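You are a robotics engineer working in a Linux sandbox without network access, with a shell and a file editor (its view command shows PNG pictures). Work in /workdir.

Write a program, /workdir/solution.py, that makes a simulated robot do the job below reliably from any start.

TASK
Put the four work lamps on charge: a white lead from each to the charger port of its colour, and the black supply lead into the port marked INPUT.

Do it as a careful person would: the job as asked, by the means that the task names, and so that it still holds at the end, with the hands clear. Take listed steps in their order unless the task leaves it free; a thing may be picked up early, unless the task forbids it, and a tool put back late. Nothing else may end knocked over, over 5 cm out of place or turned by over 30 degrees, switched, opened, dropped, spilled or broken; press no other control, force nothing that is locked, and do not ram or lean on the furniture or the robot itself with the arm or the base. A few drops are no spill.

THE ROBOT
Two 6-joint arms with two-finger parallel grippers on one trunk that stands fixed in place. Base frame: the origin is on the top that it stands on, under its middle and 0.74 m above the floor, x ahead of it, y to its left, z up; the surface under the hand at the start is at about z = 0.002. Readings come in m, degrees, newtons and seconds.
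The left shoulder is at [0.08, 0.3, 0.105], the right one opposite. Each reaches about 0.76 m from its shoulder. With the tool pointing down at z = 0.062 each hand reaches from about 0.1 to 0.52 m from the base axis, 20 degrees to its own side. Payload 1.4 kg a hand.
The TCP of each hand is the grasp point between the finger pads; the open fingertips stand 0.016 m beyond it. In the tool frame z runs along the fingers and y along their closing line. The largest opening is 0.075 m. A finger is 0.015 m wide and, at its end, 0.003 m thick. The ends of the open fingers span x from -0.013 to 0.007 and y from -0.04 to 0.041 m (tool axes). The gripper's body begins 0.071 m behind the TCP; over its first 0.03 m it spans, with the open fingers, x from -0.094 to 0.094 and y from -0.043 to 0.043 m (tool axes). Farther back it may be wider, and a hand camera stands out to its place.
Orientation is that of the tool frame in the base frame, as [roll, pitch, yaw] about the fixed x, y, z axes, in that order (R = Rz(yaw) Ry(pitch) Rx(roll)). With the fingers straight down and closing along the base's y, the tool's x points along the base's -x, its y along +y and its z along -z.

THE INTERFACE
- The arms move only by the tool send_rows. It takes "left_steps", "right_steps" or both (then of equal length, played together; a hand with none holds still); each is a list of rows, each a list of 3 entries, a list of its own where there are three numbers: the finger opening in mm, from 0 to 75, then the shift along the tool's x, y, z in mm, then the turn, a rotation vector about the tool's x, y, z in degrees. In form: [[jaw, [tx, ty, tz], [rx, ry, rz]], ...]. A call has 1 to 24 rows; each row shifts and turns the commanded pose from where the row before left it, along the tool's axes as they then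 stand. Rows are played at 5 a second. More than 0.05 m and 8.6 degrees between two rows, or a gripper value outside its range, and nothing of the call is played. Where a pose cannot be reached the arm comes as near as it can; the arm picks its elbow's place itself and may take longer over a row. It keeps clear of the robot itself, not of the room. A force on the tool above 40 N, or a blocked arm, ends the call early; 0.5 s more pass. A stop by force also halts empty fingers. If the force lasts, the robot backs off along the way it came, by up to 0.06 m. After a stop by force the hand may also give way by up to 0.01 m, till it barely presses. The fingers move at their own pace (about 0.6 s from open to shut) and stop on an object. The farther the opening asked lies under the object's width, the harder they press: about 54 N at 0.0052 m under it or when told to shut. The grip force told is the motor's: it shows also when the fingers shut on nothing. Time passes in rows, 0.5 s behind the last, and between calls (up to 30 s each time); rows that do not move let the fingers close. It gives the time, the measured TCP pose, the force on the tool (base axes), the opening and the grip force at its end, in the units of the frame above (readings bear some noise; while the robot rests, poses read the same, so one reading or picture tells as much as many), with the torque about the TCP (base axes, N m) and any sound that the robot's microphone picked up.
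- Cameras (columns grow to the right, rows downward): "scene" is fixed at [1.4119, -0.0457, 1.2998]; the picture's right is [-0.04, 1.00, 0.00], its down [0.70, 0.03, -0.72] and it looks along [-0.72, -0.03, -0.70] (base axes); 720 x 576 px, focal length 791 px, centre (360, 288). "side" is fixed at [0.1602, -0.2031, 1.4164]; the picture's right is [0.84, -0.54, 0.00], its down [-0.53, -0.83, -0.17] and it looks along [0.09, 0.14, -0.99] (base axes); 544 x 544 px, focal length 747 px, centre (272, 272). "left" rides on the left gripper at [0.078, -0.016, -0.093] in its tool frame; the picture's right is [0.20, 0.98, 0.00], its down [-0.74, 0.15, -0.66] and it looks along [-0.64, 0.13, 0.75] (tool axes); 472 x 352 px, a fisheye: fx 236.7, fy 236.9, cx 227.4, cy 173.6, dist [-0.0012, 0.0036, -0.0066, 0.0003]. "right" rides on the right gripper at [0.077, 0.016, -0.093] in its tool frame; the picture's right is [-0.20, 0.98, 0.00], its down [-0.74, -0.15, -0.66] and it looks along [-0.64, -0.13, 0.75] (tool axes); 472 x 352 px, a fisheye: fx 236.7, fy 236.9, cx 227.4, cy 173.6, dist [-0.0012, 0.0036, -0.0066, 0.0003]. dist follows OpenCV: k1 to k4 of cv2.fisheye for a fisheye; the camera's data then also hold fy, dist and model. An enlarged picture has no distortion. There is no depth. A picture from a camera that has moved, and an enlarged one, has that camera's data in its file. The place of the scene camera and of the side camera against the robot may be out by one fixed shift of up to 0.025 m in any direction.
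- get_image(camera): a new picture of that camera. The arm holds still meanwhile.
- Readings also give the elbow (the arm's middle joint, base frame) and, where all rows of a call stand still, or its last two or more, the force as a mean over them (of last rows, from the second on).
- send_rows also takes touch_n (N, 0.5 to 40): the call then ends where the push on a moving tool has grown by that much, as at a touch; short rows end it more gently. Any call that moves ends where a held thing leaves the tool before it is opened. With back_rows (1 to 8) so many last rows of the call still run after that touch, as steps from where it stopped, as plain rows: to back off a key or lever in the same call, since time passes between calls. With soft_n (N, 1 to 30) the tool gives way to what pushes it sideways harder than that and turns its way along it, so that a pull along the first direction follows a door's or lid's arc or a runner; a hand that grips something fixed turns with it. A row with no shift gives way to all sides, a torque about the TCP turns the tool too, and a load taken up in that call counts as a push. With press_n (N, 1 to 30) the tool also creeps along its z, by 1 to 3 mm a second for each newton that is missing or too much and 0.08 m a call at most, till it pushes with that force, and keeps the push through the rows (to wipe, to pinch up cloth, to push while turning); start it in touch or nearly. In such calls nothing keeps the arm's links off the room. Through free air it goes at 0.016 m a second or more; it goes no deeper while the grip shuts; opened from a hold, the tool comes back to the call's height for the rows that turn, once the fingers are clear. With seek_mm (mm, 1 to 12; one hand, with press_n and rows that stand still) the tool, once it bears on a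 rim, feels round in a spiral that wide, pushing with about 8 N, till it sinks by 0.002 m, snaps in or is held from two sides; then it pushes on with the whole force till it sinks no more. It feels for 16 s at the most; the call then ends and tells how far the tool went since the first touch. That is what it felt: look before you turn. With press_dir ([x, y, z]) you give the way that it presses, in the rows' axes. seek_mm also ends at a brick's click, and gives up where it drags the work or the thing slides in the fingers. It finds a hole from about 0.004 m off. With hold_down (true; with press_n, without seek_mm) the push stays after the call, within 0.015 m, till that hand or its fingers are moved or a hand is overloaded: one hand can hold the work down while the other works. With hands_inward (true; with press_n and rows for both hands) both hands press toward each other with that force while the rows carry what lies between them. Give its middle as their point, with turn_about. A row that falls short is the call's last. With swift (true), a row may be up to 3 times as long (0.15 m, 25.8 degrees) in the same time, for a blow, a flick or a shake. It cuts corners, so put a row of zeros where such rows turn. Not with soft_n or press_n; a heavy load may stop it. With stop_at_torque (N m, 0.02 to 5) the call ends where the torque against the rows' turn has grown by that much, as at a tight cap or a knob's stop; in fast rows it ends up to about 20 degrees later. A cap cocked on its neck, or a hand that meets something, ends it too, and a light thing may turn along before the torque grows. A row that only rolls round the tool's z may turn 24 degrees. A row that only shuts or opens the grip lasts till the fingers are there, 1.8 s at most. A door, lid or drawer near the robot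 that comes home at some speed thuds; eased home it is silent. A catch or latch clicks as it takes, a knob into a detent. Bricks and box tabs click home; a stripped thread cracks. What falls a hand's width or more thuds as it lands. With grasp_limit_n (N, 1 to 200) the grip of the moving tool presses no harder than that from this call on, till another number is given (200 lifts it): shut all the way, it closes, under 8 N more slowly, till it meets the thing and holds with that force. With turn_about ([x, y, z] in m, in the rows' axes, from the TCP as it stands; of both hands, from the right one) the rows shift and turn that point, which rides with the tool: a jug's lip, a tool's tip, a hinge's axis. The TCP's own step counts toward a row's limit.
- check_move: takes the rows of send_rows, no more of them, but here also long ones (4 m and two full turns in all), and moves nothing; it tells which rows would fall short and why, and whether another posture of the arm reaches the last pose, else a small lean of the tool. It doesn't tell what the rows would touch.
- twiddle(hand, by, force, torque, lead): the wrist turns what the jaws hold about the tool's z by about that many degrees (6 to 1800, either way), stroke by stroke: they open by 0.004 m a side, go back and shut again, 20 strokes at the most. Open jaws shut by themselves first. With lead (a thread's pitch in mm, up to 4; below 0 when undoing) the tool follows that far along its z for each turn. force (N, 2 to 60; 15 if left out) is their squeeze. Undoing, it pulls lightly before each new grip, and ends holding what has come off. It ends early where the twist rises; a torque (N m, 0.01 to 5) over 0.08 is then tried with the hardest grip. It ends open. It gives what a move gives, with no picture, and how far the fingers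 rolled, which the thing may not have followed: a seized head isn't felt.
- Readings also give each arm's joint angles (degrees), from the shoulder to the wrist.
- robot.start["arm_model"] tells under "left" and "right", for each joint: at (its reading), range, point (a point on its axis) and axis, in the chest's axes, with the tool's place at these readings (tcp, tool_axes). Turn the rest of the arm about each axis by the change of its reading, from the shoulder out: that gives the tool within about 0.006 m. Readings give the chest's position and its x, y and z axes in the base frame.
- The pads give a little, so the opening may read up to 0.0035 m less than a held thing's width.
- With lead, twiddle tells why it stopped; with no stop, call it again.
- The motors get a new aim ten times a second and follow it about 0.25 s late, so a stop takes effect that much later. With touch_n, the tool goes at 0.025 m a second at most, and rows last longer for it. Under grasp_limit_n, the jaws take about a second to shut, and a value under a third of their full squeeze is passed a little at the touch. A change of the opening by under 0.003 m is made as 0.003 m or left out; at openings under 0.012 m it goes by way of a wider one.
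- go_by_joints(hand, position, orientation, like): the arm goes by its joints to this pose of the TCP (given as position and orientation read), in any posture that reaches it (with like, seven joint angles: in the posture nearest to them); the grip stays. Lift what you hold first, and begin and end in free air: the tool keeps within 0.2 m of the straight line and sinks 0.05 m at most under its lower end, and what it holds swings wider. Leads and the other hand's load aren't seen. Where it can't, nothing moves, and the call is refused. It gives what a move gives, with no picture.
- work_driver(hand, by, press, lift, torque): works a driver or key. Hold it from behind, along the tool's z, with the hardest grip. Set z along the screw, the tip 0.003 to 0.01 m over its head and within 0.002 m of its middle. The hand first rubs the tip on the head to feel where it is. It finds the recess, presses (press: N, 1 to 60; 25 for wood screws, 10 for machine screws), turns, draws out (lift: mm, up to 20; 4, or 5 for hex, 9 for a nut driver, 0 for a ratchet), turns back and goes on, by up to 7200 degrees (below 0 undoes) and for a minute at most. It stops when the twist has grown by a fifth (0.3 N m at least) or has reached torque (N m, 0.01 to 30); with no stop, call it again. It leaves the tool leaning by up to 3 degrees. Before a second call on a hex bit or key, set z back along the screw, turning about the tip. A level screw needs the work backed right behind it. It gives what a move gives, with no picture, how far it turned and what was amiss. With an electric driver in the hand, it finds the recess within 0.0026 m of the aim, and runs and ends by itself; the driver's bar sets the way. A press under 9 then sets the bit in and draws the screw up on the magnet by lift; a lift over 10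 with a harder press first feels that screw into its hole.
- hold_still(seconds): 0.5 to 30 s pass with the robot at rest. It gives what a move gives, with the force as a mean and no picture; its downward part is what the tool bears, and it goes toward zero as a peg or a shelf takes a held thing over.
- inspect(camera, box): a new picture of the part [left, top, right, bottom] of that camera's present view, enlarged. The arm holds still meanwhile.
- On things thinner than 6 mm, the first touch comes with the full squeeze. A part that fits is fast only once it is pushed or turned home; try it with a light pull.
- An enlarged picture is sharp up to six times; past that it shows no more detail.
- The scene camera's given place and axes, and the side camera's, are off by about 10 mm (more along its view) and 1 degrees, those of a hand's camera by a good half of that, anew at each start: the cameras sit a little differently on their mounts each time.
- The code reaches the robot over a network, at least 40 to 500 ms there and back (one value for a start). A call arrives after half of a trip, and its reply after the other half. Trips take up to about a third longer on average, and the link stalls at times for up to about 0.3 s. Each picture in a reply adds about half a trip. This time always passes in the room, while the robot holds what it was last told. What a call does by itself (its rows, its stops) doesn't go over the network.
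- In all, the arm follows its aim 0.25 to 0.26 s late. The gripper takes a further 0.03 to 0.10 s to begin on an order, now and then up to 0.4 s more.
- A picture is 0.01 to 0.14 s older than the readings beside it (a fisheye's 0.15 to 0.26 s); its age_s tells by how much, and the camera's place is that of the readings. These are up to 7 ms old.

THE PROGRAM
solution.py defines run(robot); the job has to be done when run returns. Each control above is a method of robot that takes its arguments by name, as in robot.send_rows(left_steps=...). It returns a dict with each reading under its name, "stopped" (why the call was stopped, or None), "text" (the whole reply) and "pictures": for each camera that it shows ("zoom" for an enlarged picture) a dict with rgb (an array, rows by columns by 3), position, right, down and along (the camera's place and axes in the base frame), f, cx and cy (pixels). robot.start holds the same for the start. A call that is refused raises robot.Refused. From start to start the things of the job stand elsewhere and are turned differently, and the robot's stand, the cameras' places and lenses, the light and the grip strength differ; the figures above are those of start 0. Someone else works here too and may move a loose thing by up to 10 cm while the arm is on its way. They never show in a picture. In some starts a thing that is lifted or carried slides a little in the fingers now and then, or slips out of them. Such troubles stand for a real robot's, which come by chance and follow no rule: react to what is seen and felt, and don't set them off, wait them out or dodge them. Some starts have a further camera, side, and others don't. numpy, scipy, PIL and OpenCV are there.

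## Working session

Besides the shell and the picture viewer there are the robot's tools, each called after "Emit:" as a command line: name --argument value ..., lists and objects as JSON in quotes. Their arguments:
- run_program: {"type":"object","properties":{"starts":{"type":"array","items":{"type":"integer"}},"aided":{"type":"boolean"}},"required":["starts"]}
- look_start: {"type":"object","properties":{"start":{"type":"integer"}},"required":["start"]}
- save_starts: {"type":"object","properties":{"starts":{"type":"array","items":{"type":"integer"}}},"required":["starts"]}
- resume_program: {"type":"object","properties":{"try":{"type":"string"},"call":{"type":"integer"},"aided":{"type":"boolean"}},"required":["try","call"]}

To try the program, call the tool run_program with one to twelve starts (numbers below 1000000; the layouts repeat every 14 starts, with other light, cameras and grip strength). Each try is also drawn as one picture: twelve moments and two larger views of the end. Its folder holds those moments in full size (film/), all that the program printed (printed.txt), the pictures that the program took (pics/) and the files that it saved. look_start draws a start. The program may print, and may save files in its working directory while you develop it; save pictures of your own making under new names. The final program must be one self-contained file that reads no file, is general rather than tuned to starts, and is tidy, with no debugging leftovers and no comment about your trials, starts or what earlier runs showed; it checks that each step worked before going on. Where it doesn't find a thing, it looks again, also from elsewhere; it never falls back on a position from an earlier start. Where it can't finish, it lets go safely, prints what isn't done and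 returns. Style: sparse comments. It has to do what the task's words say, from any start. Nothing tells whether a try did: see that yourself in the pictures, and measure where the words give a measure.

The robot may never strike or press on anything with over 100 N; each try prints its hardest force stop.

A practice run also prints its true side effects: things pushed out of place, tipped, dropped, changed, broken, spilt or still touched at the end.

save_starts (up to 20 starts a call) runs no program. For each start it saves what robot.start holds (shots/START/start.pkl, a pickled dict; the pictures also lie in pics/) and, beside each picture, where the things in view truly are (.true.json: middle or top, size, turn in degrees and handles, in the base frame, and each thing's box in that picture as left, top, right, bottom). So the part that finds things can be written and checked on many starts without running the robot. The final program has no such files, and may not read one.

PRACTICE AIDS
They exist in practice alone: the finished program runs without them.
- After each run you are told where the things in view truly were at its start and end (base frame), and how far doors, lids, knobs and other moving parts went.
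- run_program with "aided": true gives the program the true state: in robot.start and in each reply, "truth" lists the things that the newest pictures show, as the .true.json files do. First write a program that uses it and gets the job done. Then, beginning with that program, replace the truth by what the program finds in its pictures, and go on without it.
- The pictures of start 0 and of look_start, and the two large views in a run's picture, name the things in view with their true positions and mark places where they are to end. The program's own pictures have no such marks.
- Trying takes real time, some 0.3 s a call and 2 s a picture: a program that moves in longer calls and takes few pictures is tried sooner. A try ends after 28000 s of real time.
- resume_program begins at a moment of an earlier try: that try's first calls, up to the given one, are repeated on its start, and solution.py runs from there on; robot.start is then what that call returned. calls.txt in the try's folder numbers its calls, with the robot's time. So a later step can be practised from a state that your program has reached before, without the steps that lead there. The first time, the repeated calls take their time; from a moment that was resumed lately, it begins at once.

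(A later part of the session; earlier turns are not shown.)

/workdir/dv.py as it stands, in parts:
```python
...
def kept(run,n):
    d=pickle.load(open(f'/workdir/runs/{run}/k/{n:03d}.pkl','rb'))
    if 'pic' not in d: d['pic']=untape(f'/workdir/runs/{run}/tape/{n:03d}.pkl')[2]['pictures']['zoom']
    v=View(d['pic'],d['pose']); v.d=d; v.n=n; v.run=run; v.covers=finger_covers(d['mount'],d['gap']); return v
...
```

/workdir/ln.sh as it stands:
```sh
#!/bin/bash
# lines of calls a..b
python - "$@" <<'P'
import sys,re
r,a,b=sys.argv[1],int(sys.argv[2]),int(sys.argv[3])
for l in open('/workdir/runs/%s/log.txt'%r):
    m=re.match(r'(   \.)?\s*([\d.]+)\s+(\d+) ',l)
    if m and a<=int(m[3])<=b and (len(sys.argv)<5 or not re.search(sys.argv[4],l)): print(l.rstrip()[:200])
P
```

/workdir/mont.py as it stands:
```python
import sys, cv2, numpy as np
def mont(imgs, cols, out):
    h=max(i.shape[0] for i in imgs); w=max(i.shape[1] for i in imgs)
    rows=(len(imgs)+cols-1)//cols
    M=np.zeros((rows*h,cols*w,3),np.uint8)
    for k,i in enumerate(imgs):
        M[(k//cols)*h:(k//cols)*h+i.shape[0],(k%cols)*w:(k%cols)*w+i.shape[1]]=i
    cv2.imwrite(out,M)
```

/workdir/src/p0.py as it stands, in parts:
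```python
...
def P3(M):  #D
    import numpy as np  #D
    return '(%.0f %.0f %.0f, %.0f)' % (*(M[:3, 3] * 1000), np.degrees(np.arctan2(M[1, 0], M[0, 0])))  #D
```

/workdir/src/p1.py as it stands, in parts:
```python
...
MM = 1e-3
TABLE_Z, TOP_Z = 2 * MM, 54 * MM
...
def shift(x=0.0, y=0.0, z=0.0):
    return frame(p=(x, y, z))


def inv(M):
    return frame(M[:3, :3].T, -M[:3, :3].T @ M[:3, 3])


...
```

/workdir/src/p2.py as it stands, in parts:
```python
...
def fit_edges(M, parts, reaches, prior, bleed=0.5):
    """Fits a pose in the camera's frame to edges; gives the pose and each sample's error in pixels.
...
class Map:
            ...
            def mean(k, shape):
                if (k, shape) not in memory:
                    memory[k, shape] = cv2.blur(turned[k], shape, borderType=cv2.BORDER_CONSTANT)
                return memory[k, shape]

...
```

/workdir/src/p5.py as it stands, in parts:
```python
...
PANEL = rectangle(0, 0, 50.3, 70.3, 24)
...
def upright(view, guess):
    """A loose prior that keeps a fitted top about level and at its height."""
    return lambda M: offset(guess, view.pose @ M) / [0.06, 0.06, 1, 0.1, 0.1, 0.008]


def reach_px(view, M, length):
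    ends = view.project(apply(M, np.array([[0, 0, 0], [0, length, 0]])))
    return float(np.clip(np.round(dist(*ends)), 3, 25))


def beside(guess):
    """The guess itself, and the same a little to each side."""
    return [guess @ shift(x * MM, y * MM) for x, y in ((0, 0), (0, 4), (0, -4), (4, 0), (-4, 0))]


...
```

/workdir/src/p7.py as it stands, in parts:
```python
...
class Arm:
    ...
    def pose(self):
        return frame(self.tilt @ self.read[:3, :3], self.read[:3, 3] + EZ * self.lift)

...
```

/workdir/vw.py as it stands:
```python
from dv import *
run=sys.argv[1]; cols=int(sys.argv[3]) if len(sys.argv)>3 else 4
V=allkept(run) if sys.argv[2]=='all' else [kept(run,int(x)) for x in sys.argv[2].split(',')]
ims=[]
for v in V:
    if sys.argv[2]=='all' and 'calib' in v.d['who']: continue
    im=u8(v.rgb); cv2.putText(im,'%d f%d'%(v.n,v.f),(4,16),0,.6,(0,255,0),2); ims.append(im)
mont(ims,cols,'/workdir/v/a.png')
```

```bash
cd /workdir; ./ln.sh 033_start116 340 480 " short |move |trim" | head -150
```

```text
   . 560.0 344 pic 344 right confirm/visit/sight
 560.0 344 visit red (182 -487 54, -3)
   . 562.5 346 pic 346 right seat_in/sight_port/sight
   . 562.5 347 pic 347 right serve/confirm/seat_in
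 562.5 347 seated red lamp 9.44 0.314 1
 562.5 347 SERVE red port
   . 565.9 349 pic 349 right settle/visit/sight
 565.9 349 visit red (181 -486 54, -3)
   . 568.9 351 pic 351 right fetch/pick/refind
 568.9 351 refind flat (316 -431 6, 153) -> (318 -430 5, 159) 0.974
   . 572.2 353 pic 353 right fetch/pick/hover
 572.2 353 hover [-0.92 -0.15  0.45 16.64 -0.12 31.34] 5.08 1 -0.177
 574.8 354 snug [0.17 0.57 7.1 ]
 579.3 357 gap 15.1 [0. 1. 1.] [-0.13  0.37 -0.3 ]
   . 581.9 359 pic 359 right serve/fetch/hold_of
 581.9 359 hold flat [-0.48 -0.16 -0.21  0.03 -0.02 -0.02] 0.947 15.1
   . 586.9 362 pic 362 right insert/sight_port/sight
   . 589.8 364 pic 364 right insert/line_up/hold_of
 589.8 364 hold flat [-0.3  -0.11 -0.16 -0.01  0.   -0.12] 0.919 15
   . 589.8 365 pic 365 right tip/sight_port/sight
   . 589.8 365 tip [  0.34  -0.39   0.65 -21.64  -2.28  -1.93] F [ 0.9  1.5 -0.5] site [ 210.35 -210.97   54.35] [ 0.06  0.07 -2.84]
   . 595.0 367 pic 367 right tip/sight_port/sight
   . 595.0 367 tip [ -0.23   0.17   0.08 -14.82  -1.01  -0.12] F [-0.7 -0.1 -0.9] site [ 210.1  -211.42   54.24] [-0.03  0.14 -2.87]
   . 597.5 369 pic 369 right tip/sight_port/sight
   . 597.5 369 tip [-0.06  0.24  0.05 -6.34  0.01  0.18] F [-0.4  0.1  0.7] site [ 210.24 -211.68   54.4 ] [ 0.05  0.31 -2.84]
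   . 599.8 371 pic 371 right tip/sight_port/sight
   . 599.8 371 tip [-0.02  0.24 -0.46 -2.89 -0.23  0.39] F [-0.2  0.7 -0.9] site [ 209.95 -211.56   54.4 ] [ 0.07  0.3  -2.73]
 599.8 371 lined up [-2.89 -0.23  0.39]
   . 602.4 373 pic 373 right tip/sight_port/sight
   . 602.4 373 tip [-0.18  1.36 -0.37  0.83  0.06  0.4 ] F [ 1.3 -0.6  0.9] site [ 209.4  -211.32   54.63] [ 0.02  0.33 -2.62]
   . 605.1 376 pic 376 right tip/sight_port/sight
   . 605.1 376 tip [-0.08  0.49 -0.35  2.66  0.23  0.43] F [ 1.7 -1.2 -0.7] site [ 207.29 -211.34   54.93] [ 0.14  0.86 -2.54]
 605.1 376 push 5 [0. 0. 0.] [2.66 0.23 0.43] [ 1.7 -1.2 -0.7]
   . 607.5 379 pic 379 right tip/sight_port/sight
   . 607.5 379 tip [-0.05  0.46 -0.36  2.72  0.24  0.47] F [ 3.  -0.6 -0.2] site [ 207.26 -211.34   55.08] [ 0.17  0.93 -2.54]
 607.5 379 push 5 [0. 0. 0.] [2.72 0.24 0.47] [ 3.  -0.6 -0.2]
   . 609.8 382 pic 382 right tip/sight_port/sight
   . 609.8 382 tip [-0.05  0.31 -0.35  3.38  0.16  0.53] F [ 6.  -0.6 -1.4] site [ 206.89 -211.5    55.11] [ 0.17  0.97 -2.44]
 609.8 382 push 8 [0. 0. 0.] [3.38 0.16 0.53] [ 6.  -0.6 -1.4]
   . 612.1 385 pic 385 right tip/sight_port/sight
   . 612.1 385 tip [-0.09 -0.06 -0.31  4.89  0.12  0.47] F [10.7 -0.7 -1.3] site [ 205.93 -211.29   55.31] [ 0.14  1.2  -2.48]
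 612.1 385 push 11 [0. 0. 0.] [4.89 0.12 0.47] [10.7 -0.7 -1.3]
 614.6 387 heard snap
   . 614.6 388 pic 388 right tip/sight_port/sight
   . 614.6 388 tip [-0.14 -0.97 -0.25  9.26  0.16  0.54] F [13.  -0.9 -0.6] site [ 204.94 -211.31   55.11] [ 0.09  1.39 -2.55]
 614.6 388 push 14 [0. 0. 0.] [9.26 0.16 0.54] [13.  -0.9 -0.6]
   . 625.1 395 pic 395 right seat_in/sight_port/sight
   . 625.1 396 pic 396 right serve/confirm/seat_in
 625.1 396 seated red port 9.42 0.174 1
 625.1 396 SERVE blue lamp
   . 634.4 399 pic 399 left settle/visit/sight
 634.4 399 visit blue (188 110 54, 0)
   . 637.3 401 pic 401 left fetch/pick/refind
 637.3 401 refind round (313 132 7, 180) -> (295 129 7, 179) 0.9
   . 640.6 403 pic 403 left fetch/pick/hover
 640.6 403 hover [ 0.82 -0.73  0.7  16.59 -2.93 29.98] 6.77 0.912 -0.0166
   . 643.2 405 pic 405 left fetch/pick/hover
 643.2 405 hover [ 0.82 -0.19 -0.09 16.17 -2.4  24.01] 6.94 0.929 -0.153
 645.7 406 snug [0.54 0.34 7.62]
 650.4 409 gap 8.5 [0.5 0.2 0.8] [-0.06 -0.16 -0.78]
   . 653.0 411 pic 411 left serve/fetch/hold_of
 653.0 411 hold round [ 0.66  0.19 -0.01 -0.68  0.1   0.01] 0.841 8.5
   . 657.2 414 pic 414 left insert/sight_port/sight
   . 659.6 416 pic 416 left insert/line_up/hold_of
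 659.6 416 hold round [ 0.64  0.12  0.07 -0.74  0.06 -0.12] 0.89 8.5
   . 659.6 417 pic 417 left tip/sight_port/sight
   . 659.6 418 pic 418 left tip/sight_port/sight
 659.6 418 blind
 659.6 418 TROUBLE serve it is not to be seen where it stood serve/insert/line_up/tip/sight_port/sight
   . 667.0 422 pic 422 left attempt/put_down/lay
 667.0 422 lay [310.   121.67] [310.   121.67] 0
 676.4 427 SERVE blue lamp
   . 678.5 429 pic 429 left settle/visit/sight
 678.5 429 visit blue (188 110 54, 1)
   . 681.4 431 pic 431 left fetch/pick/refind
 681.4 431 refind round (293 122 7, 180) -> (295 121 7, -179) 0.845
   . 684.4 433 pic 433 left fetch/pick/hover
 684.4 433 hover [ 0.6  -1.63  0.3  16.93 -2.3  29.99] 7.27 0.915 1.07
 687.4 434 snug [-0.03  0.17  5.77]
 689.1 435 snug [0.17 0.47 6.67]
 693.8 438 gap 8.5 [ 1.  -1.3  2.2] [-0.53  1.87 -0.83]
   . 696.5 440 pic 440 left serve/fetch/hold_of
 696.5 440 hold round [ 0.42 -0.2   0.02 -0.77  0.11  0.17] 0.852 8.5
   . 699.0 442 pic 442 left insert/sight_port/sight
   . 701.5 444 pic 444 left insert/line_up/hold_of
 701.5 444 hold round [ 0.41 -0.47  0.2  -0.77  0.03  0.15] 0.864 8.5
   . 701.5 445 pic 445 left tip/sight_port/sight
   . 701.5 446 pic 446 left tip/sight_port/sight
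 701.5 446 blind
 701.5 446 TROUBLE serve it is not to be seen where it stood serve/insert/line_up/tip/sight_port/sight
   . 708.9 450 pic 450 left attempt/put_down/lay
 708.9 450 lay [310.   121.67] [310.   121.67] 0
 718.5 455 SERVE blue lamp
   . 720.6 457 pic 457 left settle/visit/sight
 720.6 457 visit blue (187 109 54, 0)
   . 723.5 459 pic 459 left fetch/pick/refind
 723.5 459 refind round (293 122 7, 180) -> (294 122 7, -179) 0.843
   . 726.6 461 pic 461 left fetch/pick/hover
 726.6 461 hover [ 0.77 -1.42  0.49 16.97 -1.85 29.29] 7.28 0.94 0.851
 729.3 462 snug [ 0.08 -0.39  6.73]
 734.0 465 gap 8.6 [ 2.9 -1.2  2.5] [ 0.58 -0.09 -0.87]
   . 736.7 467 pic 467 left serve/fetch/hold_of
 736.7 467 hold round [ 0.56 -0.15  0.18  0.16  0.15  0.26] 0.881 8.6
   . 740.9 470 pic 470 left insert/sight_port/sight
   . 743.3 472 pic 472 left insert/line_up/hold_of
 743.3 472 hold round [ 0.55 -0.32  0.16  0.12  0.11  0.15] 0.893 8.6
   . 743.3 473 pic 473 left tip/sight_port/sight
   . 743.3 474 pic 474 left tip/sight_port/sight
 743.3 474 blind
 743.3 474 TROUBLE serve it is not to be seen where it stood serve/insert/line_up/tip/sight_port/sight
   . 750.6 478 pic 478 left attempt/put_down/lay
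 750.6 478 lay [310.   121.67] [310.   121.67] 0
```

View /workdir/runs/033_start116/film.png

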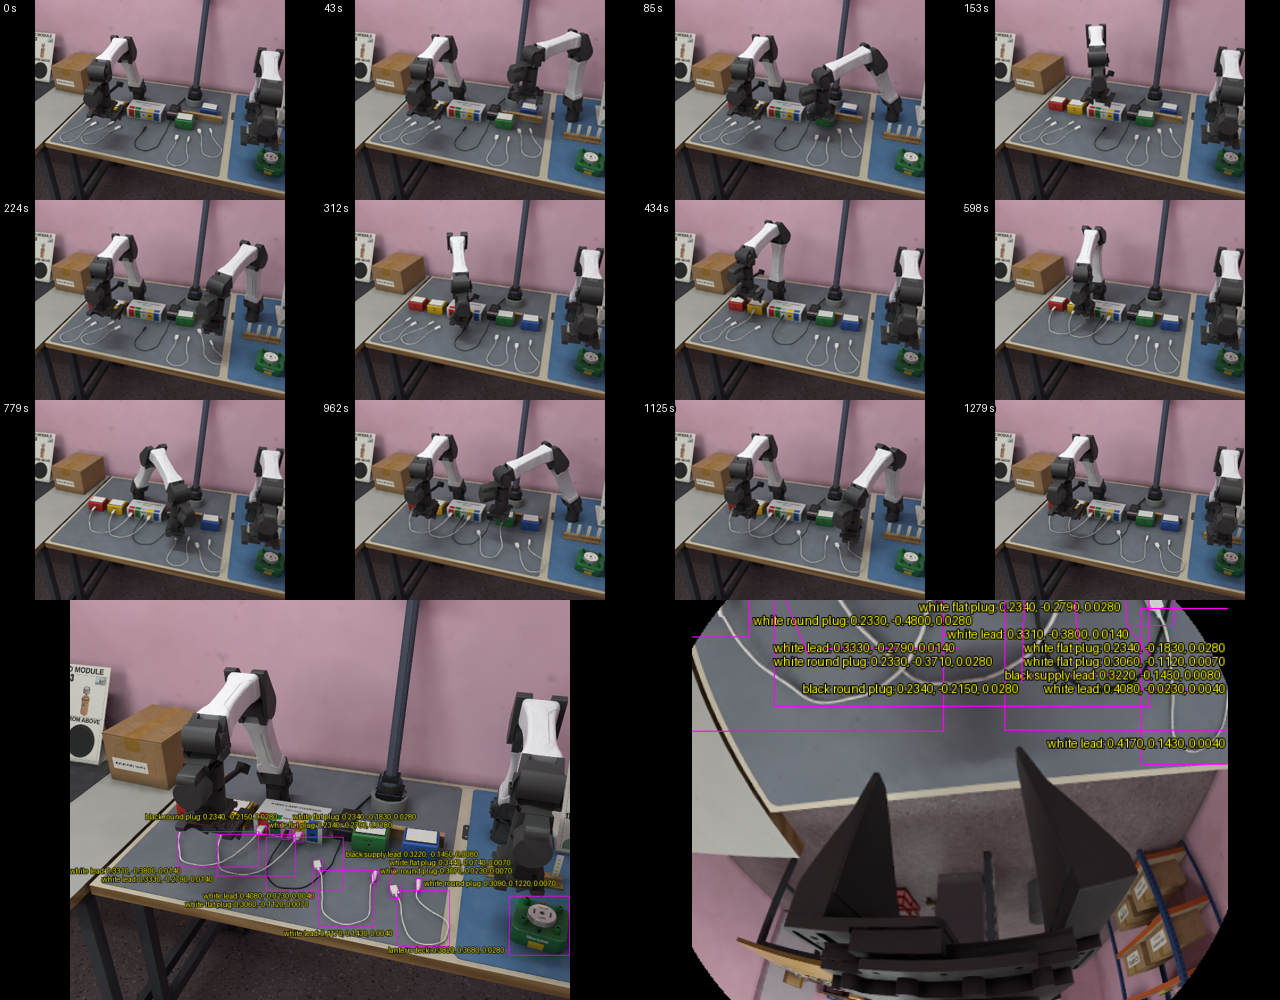

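```bash
cd /workdir; python vw.py 033_start116 414,417,418,445,473,521 3; ./ln.sh 033_start116 505 523 " short |move |trim"; cat dv.py
```

```text
   . 803.6 505 pic 505 left fetch/pick/refind
 803.6 505 refind round (301 31 6, 179) -> (299 32 7, 165) 0.879
   . 808.0 507 pic 507 left fetch/pick/hover
 808.0 507 hover [ 0.56 -0.32  0.92 17.42 -2.73 30.9 ] 6.62 0.906 0.0714
   . 810.5 509 pic 509 left fetch/pick/hover
 810.5 509 hover [ 0.67  0.46  0.1  18.37  0.02 27.96] 6.85 0.912 -0.0108
 813.4 510 snug [0.92 0.24 7.75]
 818.0 513 gap 8.5 [0.4 0.1 1.9] [ 0.22  0.24 -0.75]
   . 820.8 515 pic 515 left serve/fetch/hold_of
 820.8 515 hold round [ 0.75  0.07 -0.02  0.18  0.1   0.05] 0.915 8.5
   . 825.3 518 pic 518 left insert/sight_port/sight
   . 827.8 520 pic 520 left insert/line_up/hold_of
 827.8 520 hold round [ 0.69 -0.04  0.03  0.09  0.05 -0.16] 0.78 8.5
   . 827.8 521 pic 521 left tip/sight_port/sight
   . 827.8 522 pic 522 left tip/sight_port/sight
 827.8 522 blind
 827.8 522 TROUBLE serve it is not to be seen where it stood serve/insert/line_up/tip/sight_port/sight
import sys, json, pickle, glob, os, importlib, types
import numpy as np, cv2
np.set_printoptions(precision=2,suppress=True,linewidth=200)
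exec(compile(''.join(open(f).read() for f in sorted(glob.glob('/workdir/src/p*.py'))),'sol','exec'))
from mont import mont
def loadpic(path):
    path=path.replace('.png','')
    d=json.load(open(path+'.json')); d['rgb']=cv2.imread(path+'.png')[:,:,::-1].copy(); return d
def oldpic(p):
    return dict(rgb=p.rgb,f=p.K[0,0],cx=p.K[0,2],cy=p.K[1,2],right=p.T[:3,0],down=p.T[:3,1],along=p.T[:3,2],position=p.T[:3,3])
def draw(view,sets,scale=1,gain=1):
    im=cv2.resize(np.clip(view.rgb*gain,0,255).astype(np.uint8)[:,:,::-1],None,fx=scale,fy=scale,interpolation=cv2.INTER_CUBIC).copy()
    for uv,col in sets:
        for p in np.asarray(uv).reshape(-1,2):
            if np.abs(p).max()<5000: cv2.circle(im,tuple(np.round(((p+.5)*scale-.5)*16).astype(int)),16,col,-1,cv2.LINE_AA,4)
    return im
def show6(x): return np.r_[np.degrees(x[:3]),x[3:]*1000]
def kept(run,n):
    d=pickle.load(open(f'/workdir/runs/{run}/k/{n:03d}.pkl','rb'))
    if 'pic' not in d: d['pic']=untape(f'/workdir/runs/{run}/tape/{n:03d}.pkl')[2]['pictures']['zoom']
    v=View(d['pic'],d['pose']); v.d=d; v.n=n; v.run=run; v.covers=finger_covers(d['mount'],d['gap']); return v
def allkept(run): return [kept(run,int(os.path.basename(f)[:-4])) for f in sorted(glob.glob(f'/workdir/runs/{run}/k/*.pkl'))]
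OUT[0]='/tmp'
def u8(a): return np.clip(a,0,255).astype(np.uint8)[:,:,::-1].copy()
SURV=[r[5+9:] for r in sorted(glob.glob('/workdir/runs/019_start*')+glob.glob('/workdir/runs/020_start*'),key=lambda r:r[-2:])]
def sview(run,n):
    v=kept(run,n); m=pickle.load(open('/workdir/mounts.pkl','rb'))[run,v.d['side']]
    v.pose=v.pose@inv(v.d['mount'])@m; v.covers=finger_covers(m,v.d['gap']); return v
def truth(start):
    T={}
    for f in glob.glob('/workdir/shots/%d/pics/*.true.json'%(start%14)):
        for t in json.load(open(f))['things']: T[t['name'],tuple(t['centre'])]=t
    return list(T.values())
KIND={'white flat plug':'flat','white round plug':'round'}
def true_plugs(start):
    return [(KIND.get(t['name'],'black'),np.array(t['centre']),np.radians(t['yaw']+90)) for t in truth(start) if 'plug' in t['name']]
```

View /workdir/v/a.png

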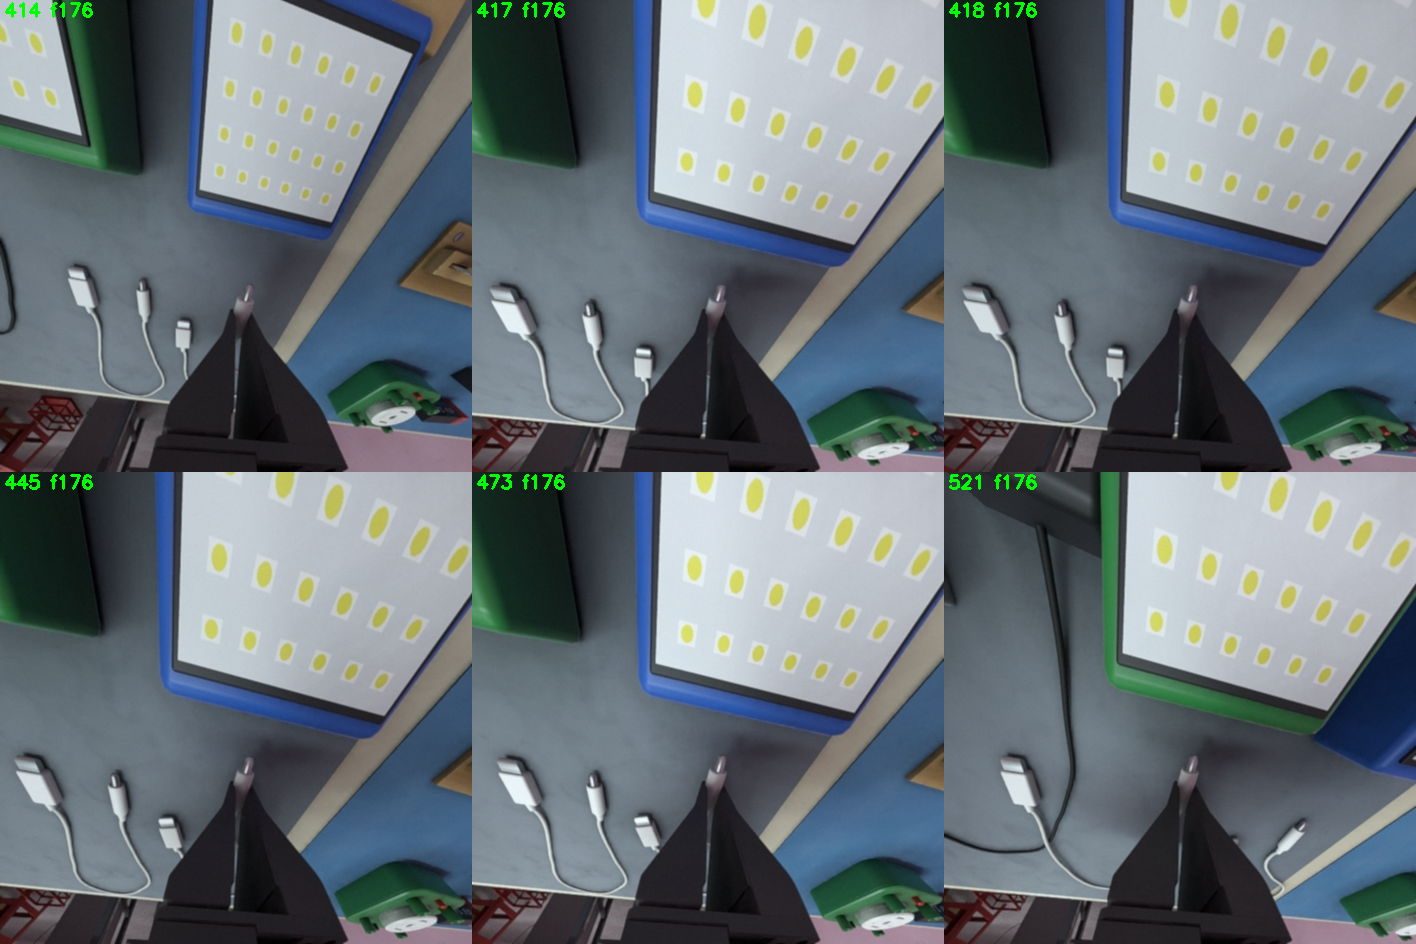

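```bash
cd /workdir; cat src/p2.py; cat t59.py; cat > t73.py <<'E'
from dv import *
run='033_start116'
for n in (417,418,445,473,521):
    v=kept(run,n); print(n, v.d.keys() if n==417 else '')
    g=shift(0.188,0.110,TOP_Z) if n<500 else shift(0.188,0.01,TOP_Z)
    M=inv(v.pose)@g; wide=reach_px(v,M,6*MM)
    for guess in beside(g):
        fit,error=fit_edges(inv(v.pose)@guess,lambda M:[(v,PANEL,leaves_white)],(wide,wide,wide//2+1,3),upright(v,g))
        print(wide,len(error),(error<1.3).mean(),P3(v.pose@fit))
E
python t73.py
```

```text
# ---------------------------------------------------------------- pictures

def told_pose(pic):
    axes = np.array([pic["right"], pic["down"], pic["along"]], float).T
    return frame(Rotation.from_matrix(axes).as_matrix(), pic["position"])


class Lens:
    """Chooses boxes in a fisheye picture; an enlargement shows the square round a box's undistorted corners."""

    def __init__(self, pic):
        rows, cols = np.shape(pic["rgb"])[:2]
        u, half, top, tall = np.meshgrid(np.arange(40, cols - 39, 6), np.arange(30, cols // 2, 5),
                                         np.arange(0, rows // 2, 6), (0.25, 0.6, 1.0))
        boxes = np.stack([u - half, top, u + half, top + 2 * half * tall], -1).reshape(-1, 4).astype(int)
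        d = (boxes[:, [[0, 1], [2, 1], [0, 3], [2, 3]]] - (pic["cx"], pic["cy"])) / pic["f"]
        angle = np.linalg.norm(d, axis=-1, keepdims=True) + 1e-9
        valid = (angle.max((1, 2)) < 1.04) & (boxes[:, 0] >= 0) & (boxes[:, 2] <= cols) & (boxes[:, 3] <= rows)
        flat = (d / angle * np.tan(angle))[valid]
        self.boxes, self.middle = boxes[valid], (flat.max(1) + flat.min(1)) / 2
        self.half = (flat.max(1) - flat.min(1)).max(1) / 2

    def box(self, P):
        flat = P[:, :2] / np.maximum(P[:, 2:], 0.3 * np.linalg.norm(P, axis=1, keepdims=True))
        beyond = np.abs(flat - self.middle[:, None]).max(-1) - 0.97 * self.half[:, None]
        return self.boxes[np.argmin(self.half + 12 * np.clip(beyond, 0, None).mean(1))].tolist()


class View:
    """An enlarged picture; pose is the camera's place in the base frame."""

    def __init__(self, pic, pose):
        self.rgb = np.asarray(pic["rgb"])[..., :3].astype(np.float32)
        self.f = float(pic["f"])
        self.c = np.array([pic["cx"], pic["cy"]], float) - 0.5
        self.pose = pose
        self.size = np.array(self.rgb.shape[1::-1])
        self.smooth = cv2.GaussianBlur(self.rgb, (0, 0), 0.8)
        self.covers = []

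    def slopes(self):
        """Colour gradients with soft shading taken out, in percent of the brightness."""
        broad = cv2.GaussianBlur(self.rgb, (0, 0), 3.5)
        fine = (self.smooth - 0.7 * broad).astype(np.float32)
        return [np.gradient(fine, axis=k) * 100 / (broad.mean(2, keepdims=True) + 30) for k in (1, 0)]

    def project(self, P):
        return self.c + self.f * P[..., :2] / np.maximum(P[..., 2:], 1e-3)

    def inside(self, uv, margin=2):
        return ((uv >= margin) & (uv <= self.size - 1 - margin)).all(-1)

    def sees(self, P):
        """Whether points in the camera's frame are in the picture and clear of the fingers."""
        seen = self.inside(self.project(P)) & (P[..., 2] > 0.01)
        for cover in self.covers:
            seen &= ~within(cover, P[..., :2] / np.maximum(P[..., 2:], 1e-3), 0.003)
        return seen

    def hide(self, corners):
        """Leaves out what lies behind a solid with these corners in the base frame."""
        P = apply(inv(self.pose), corners)
        self.covers.append(cv2.convexHull((P[:, :2] / np.maximum(P[:, 2:], 0.02)).astype(np.float32))[:, 0])

    def sample(self, uv, img=None):
        img = self.smooth if img is None else img
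        m = uv.reshape(-1, uv.shape[-2], 2).astype(np.float32)
        out = cv2.remap(img, m, None, cv2.INTER_LINEAR, borderMode=cv2.BORDER_REPLICATE)
        return out.reshape(uv.shape[:-1] + img.shape[2:])

    def trace(self, M, edges):
        """Pixels and picture normals of edge samples whose frame lies at M in the camera's."""
        uv = self.project(apply(M, edges[:, :3]))
        t = unit(self.project(apply(M, edges[:, :3] + 1e-4 * edges[:, 3:6])) - uv)
        return uv, t[:, ::-1] * [1, -1]

    def search(self, uv, normal, reach, strength):
        """Finds the best step along each normal; strength scores the colour gradients."""
        s = np.arange(-reach - 1.0, reach + 1.1, 0.5)
        along = normal[:, ::-1] * [-1, 1]
        pts = uv[:, None] + s[:, None] * normal[:, None]
        prof = sum(self.sample(pts + k * along[:, None]) for k in (-2, -1, 0, 1, 2)) / 5
        score = strength(prof[:, 2:] - prof[:, :-2]) * 100 / (prof.mean((1, 2))[:, None] + 30)
        s = s[1:-1]
        peak = (score[:, 1:-1] >= score[:, :-2]) & (score[:, 1:-1] > score[:, 2:])
        merit = np.sqrt(np.clip(score[:, 1:-1], 0, None)) * peak / (1 + (s[1:-1] / reach) ** 2)
        k, i = merit.argmax(1) + 1, np.arange(len(uv))
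        a, b, c = score[i, k - 1], score[i, k], score[i, k + 1]
        d = s[k] + 0.25 * (a - c) / np.minimum(a - 2 * b + c, -1e-6)
        found = uv + np.clip(d, -reach, reach)[:, None] * normal
        return found, np.where(self.inside(found, 3) & (merit.max(1) > 0), b, 0.0)


def fit_edges(M, parts, reaches, prior, bleed=0.5):
    """Fits a pose in the camera's frame to edges; gives the pose and each sample's error in pixels.

    parts(M) lists (view, edges, strength). Blur shifts edges, so each part may swell by about bleed pixels."""
    steps = np.eye(6) * 1e-6
    for reach in reaches:
        hits = []
        for view, edges, strength in parts(M):
            edges = edges[view.sees(apply(M, edges[:, :3]))]
            if len(edges):
                uv, normal = view.trace(M, edges)
                hits.append((view, edges[:, :3], normal, *view.search(uv, normal, reach, strength)))
        if not hits:
            return M, np.full(1, np.inf)
        trust = np.clip(np.concatenate([hit[4] for hit in hits]) / 3 - 0.3, 0, 1)
        member = np.repeat(np.eye(len(hits)), [len(hit[1]) for hit in hits], 0)
        scale, swell = max(0.5, reach / 5), np.zeros(len(hits))

        def errors(M):
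            pixels = [((view.project(apply(M, P)) - found) * normal).sum(1) for view, P, normal, found, _ in hits]
            return np.concatenate([np.concatenate(pixels) + member @ swell, prior(M), swell / bleed])

        for _ in range(4):
            r = errors(M)
            J = np.array([(errors(nudge(M, step)) - r) * 1e6 for step in steps]).T
            pad = np.zeros((len(r) - len(trust) - len(hits), len(hits)))
            J = np.hstack([J, np.vstack([member, pad, np.eye(len(hits)) / bleed])])
            w = np.ones(len(r))
            w[:len(trust)] = trust / (scale ** 2 + r[:len(trust)] ** 2)
            x = -np.linalg.solve(J.T @ (J * w[:, None]), J.T @ (r * w))
            M, swell = nudge(M, x[:6]), swell + x[6:]
    return M, np.where(trust > 0.2, np.abs(errors(M)[:len(trust)]), np.inf)


def vote(view, M, edges, moves):
    """Of many small moves of a pose, the one that lays the edges best on sharp steps, and its score."""
    edges = edges[view.sees(apply(M, edges[:, :3]))]
    if not len(edges):
        return M, 0.0
    P, normal = edges[:, :3], view.trace(M, edges)[1]
    uv = view.project(apply(M, P + moves[:, None, 3:] + np.cross(moves[:, None, :3], P)))
    gradient = sum(view.sample(uv, slope) * normal[:, k, None] for k, slope in enumerate(view.slopes))
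    score = np.sqrt(np.minimum(differs(gradient), 12)).mean(1)
    return nudge(M, moves[score.argmax()]), float(score.max())


def brighter(gradient):
    return gradient.mean(-1)


def differs(gradient):
    grey = gradient.mean(-1)
    return np.sqrt(grey ** 2 + 2 * ((gradient - grey[..., None]) ** 2).sum(-1))


class Map:
    """A picture laid onto a level plane; rows run along x, columns along y."""

    def __init__(self, view, x, y, z, cell):
        grid = np.meshgrid(np.arange(x[0], x[1], cell), np.arange(y[0], y[1], cell), indexing="ij")
        self.points, self.cell = np.stack([*grid, np.full_like(grid[0], z)], -1), cell
        P = apply(inv(view.pose), self.points)
        self.rgb, self.seen = view.sample(view.project(P), view.rgb), view.sees(P)
        self.tone = np.log(self.rgb.mean(2) + 12)
        self.vivid = (self.rgb.max(2) - self.rgb.min(2)) / (self.rgb.max(2) + 20)

    def sweep(self, layers, angles, score, apart):
        """Best places and headings by score(box); box gives a layer's mean over a patch (mm) and its share seen."""
        rows, cols = self.seen.shape
        size = int(np.hypot(rows, cols)) + 2
        seen = self.seen.astype(np.float32)
        best, facing = np.full((rows, cols), -np.inf, np.float32), np.zeros((rows, cols))
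        for angle in angles:
            A = cv2.getRotationMatrix2D(((cols - 1) / 2, (rows - 1) / 2), -np.degrees(angle), 1)
            A[:, 2] += (size - cols) / 2, (size - rows) / 2
            turned = [cv2.warpAffine(layer * seen, A, (size, size)) for layer in [*layers, seen]]
            memory = {}

            def mean(k, shape):
                if (k, shape) not in memory:
                    memory[k, shape] = cv2.blur(turned[k], shape, borderType=cv2.BORDER_CONSTANT)
                return memory[k, shape]

            def box(k, x, y, length, width):
                shape = tuple(2 * int(v * MM / self.cell / 2) + 1 for v in (width, length))
                B = A + [[0, 0, y * MM / self.cell], [0, 0, x * MM / self.cell]]
                total, share = (cv2.warpAffine(mean(i, shape), B, (cols, rows), flags=cv2.WARP_INVERSE_MAP | 1)
                                for i in (k, len(layers)))
                return total / np.maximum(share, 1e-3), share

            value = score(box)
            facing[value > best] = angle
            best = np.maximum(best, value)
        peaks = np.argwhere((best == ndimage.maximum_filter(best, 2 * int(apart / self.cell) + 1)) & (best > 0))
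        found = [(float(best[i, j]), frame(yawed(facing[i, j]), self.points[i, j])) for i, j in peaks]
        return sorted(found, key=lambda f: -f[0])


def around(p, radius):
    return (p[0] - radius, p[0] + radius), (p[1] - radius, p[1] + radius)


from dv import *
import re,time
part=int(sys.argv[1]); rng=np.random.default_rng(part); bad=fail=tot=0; t0=time.time()
for run in sorted(glob.glob('runs/02[56]_start*')+glob.glob('runs/030_start*'))[part::2]:
    run=run[5:]; L=open('runs/%s/log.txt'%run).read()
    y0=float(re.search(r'charger \((\S+) (\S+) (\S+), (\S+)\)',L)[2])/1000
    for f in sorted(glob.glob('runs/%s/k/*.pkl'%run)):
        d=pickle.load(open(f,'rb')); n=int(os.path.basename(f)[:-4])
        if not d['who'].endswith('sight'): continue
        if rng.random()>(0.15 if 'tip' in d['who'] else 0.5): continue
        tool=d['pose']@inv(d['mount'])
        if abs(tool[1,3]-y0)<0.1: continue
        v=kept(run,n); P=LAMP_PORT
        found=sorted(find_lamps(v,*around(tool[:3,3]-(0.03,0,0),0.09)),key=lambda c:dist(c[1][:2,3],tool[:2,3]))
        if not found: print('noref',run,n,d['who']); continue
        colour,T=found[0]
        for k in range(2):
            E=tool@frame(rotv(rng.normal(0,0.02,3)*[1,1,0]),(0,0,rng.normal(0,0.002)))@inv(tool)
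            true_pose=v.pose; v.pose=E@v.pose
            g=shift(*rng.normal(0,0.005,2))@level(T,TOP_Z)@frame(yawed(rng.normal(0,0.04)))
            M=fit_lamp(v,beside(g))
            if M is None: M=dict(find_lamps(v,*around(g[:3,3],0.1))).get(colour)
            v.pose=true_pose; tot+=1
            if M is None: fail+=1; print('fail',run,n,d['who']); continue
            o=S6(offset(T@P,inv(E)@M@P))
            if np.abs(o[:3]).max()>1.3 or np.abs(o[3:]).max()>0.9: bad+=1; print('bad',run,n,o,d['who'])
print(tot,'bad',bad,'fail',fail,(time.time()-t0)/tot)
417 dict_keys(['pose', 'side', 'mount', 'nominal', 'read', 'q', 'gap', 'box', 'who', 'note', 't', 'pic'])
24.0 52 1.0 (187 112 54, 0)
24.0 52 1.0 (187 112 54, 0)
24.0 49 0.9795918367346939 (187 108 59, 0)
24.0 52 1.0 (187 112 54, 0)
24.0 52 1.0 (187 112 54, 0)
418 
24.0 52 1.0 (187 112 54, 0)
24.0 52 1.0 (187 112 54, 0)
24.0 49 0.9795918367346939 (187 108 59, 0)
24.0 52 1.0 (187 112 54, 0)
24.0 52 1.0 (187 112 54, 0)
445 
25.0 50 1.0 (187 111 54, 0)
25.0 50 1.0 (187 111 54, 0)
25.0 48 0.9791666666666666 (187 107 58, 0)
25.0 50 1.0 (187 111 54, 0)
25.0 50 1.0 (187 111 54, 0)
473 
24.0 52 1.0 (188 112 53, 1)
24.0 52 1.0 (188 112 53, 1)
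24.0 50 0.98 (188 107 58, 1)
24.0 52 1.0 (188 112 53, 1)
24.0 52 1.0 (188 112 53, 1)
521 
20.0 45 0.5111111111111111 (186 10 54, 0)
20.0 45 0.5111111111111111 (186 11 54, 0)
20.0 45 0.5111111111111111 (186 10 54, 0)
20.0 58 0.3620689655172414 (195 11 54, -0)
20.0 45 0.5111111111111111 (186 11 54, 0)
```

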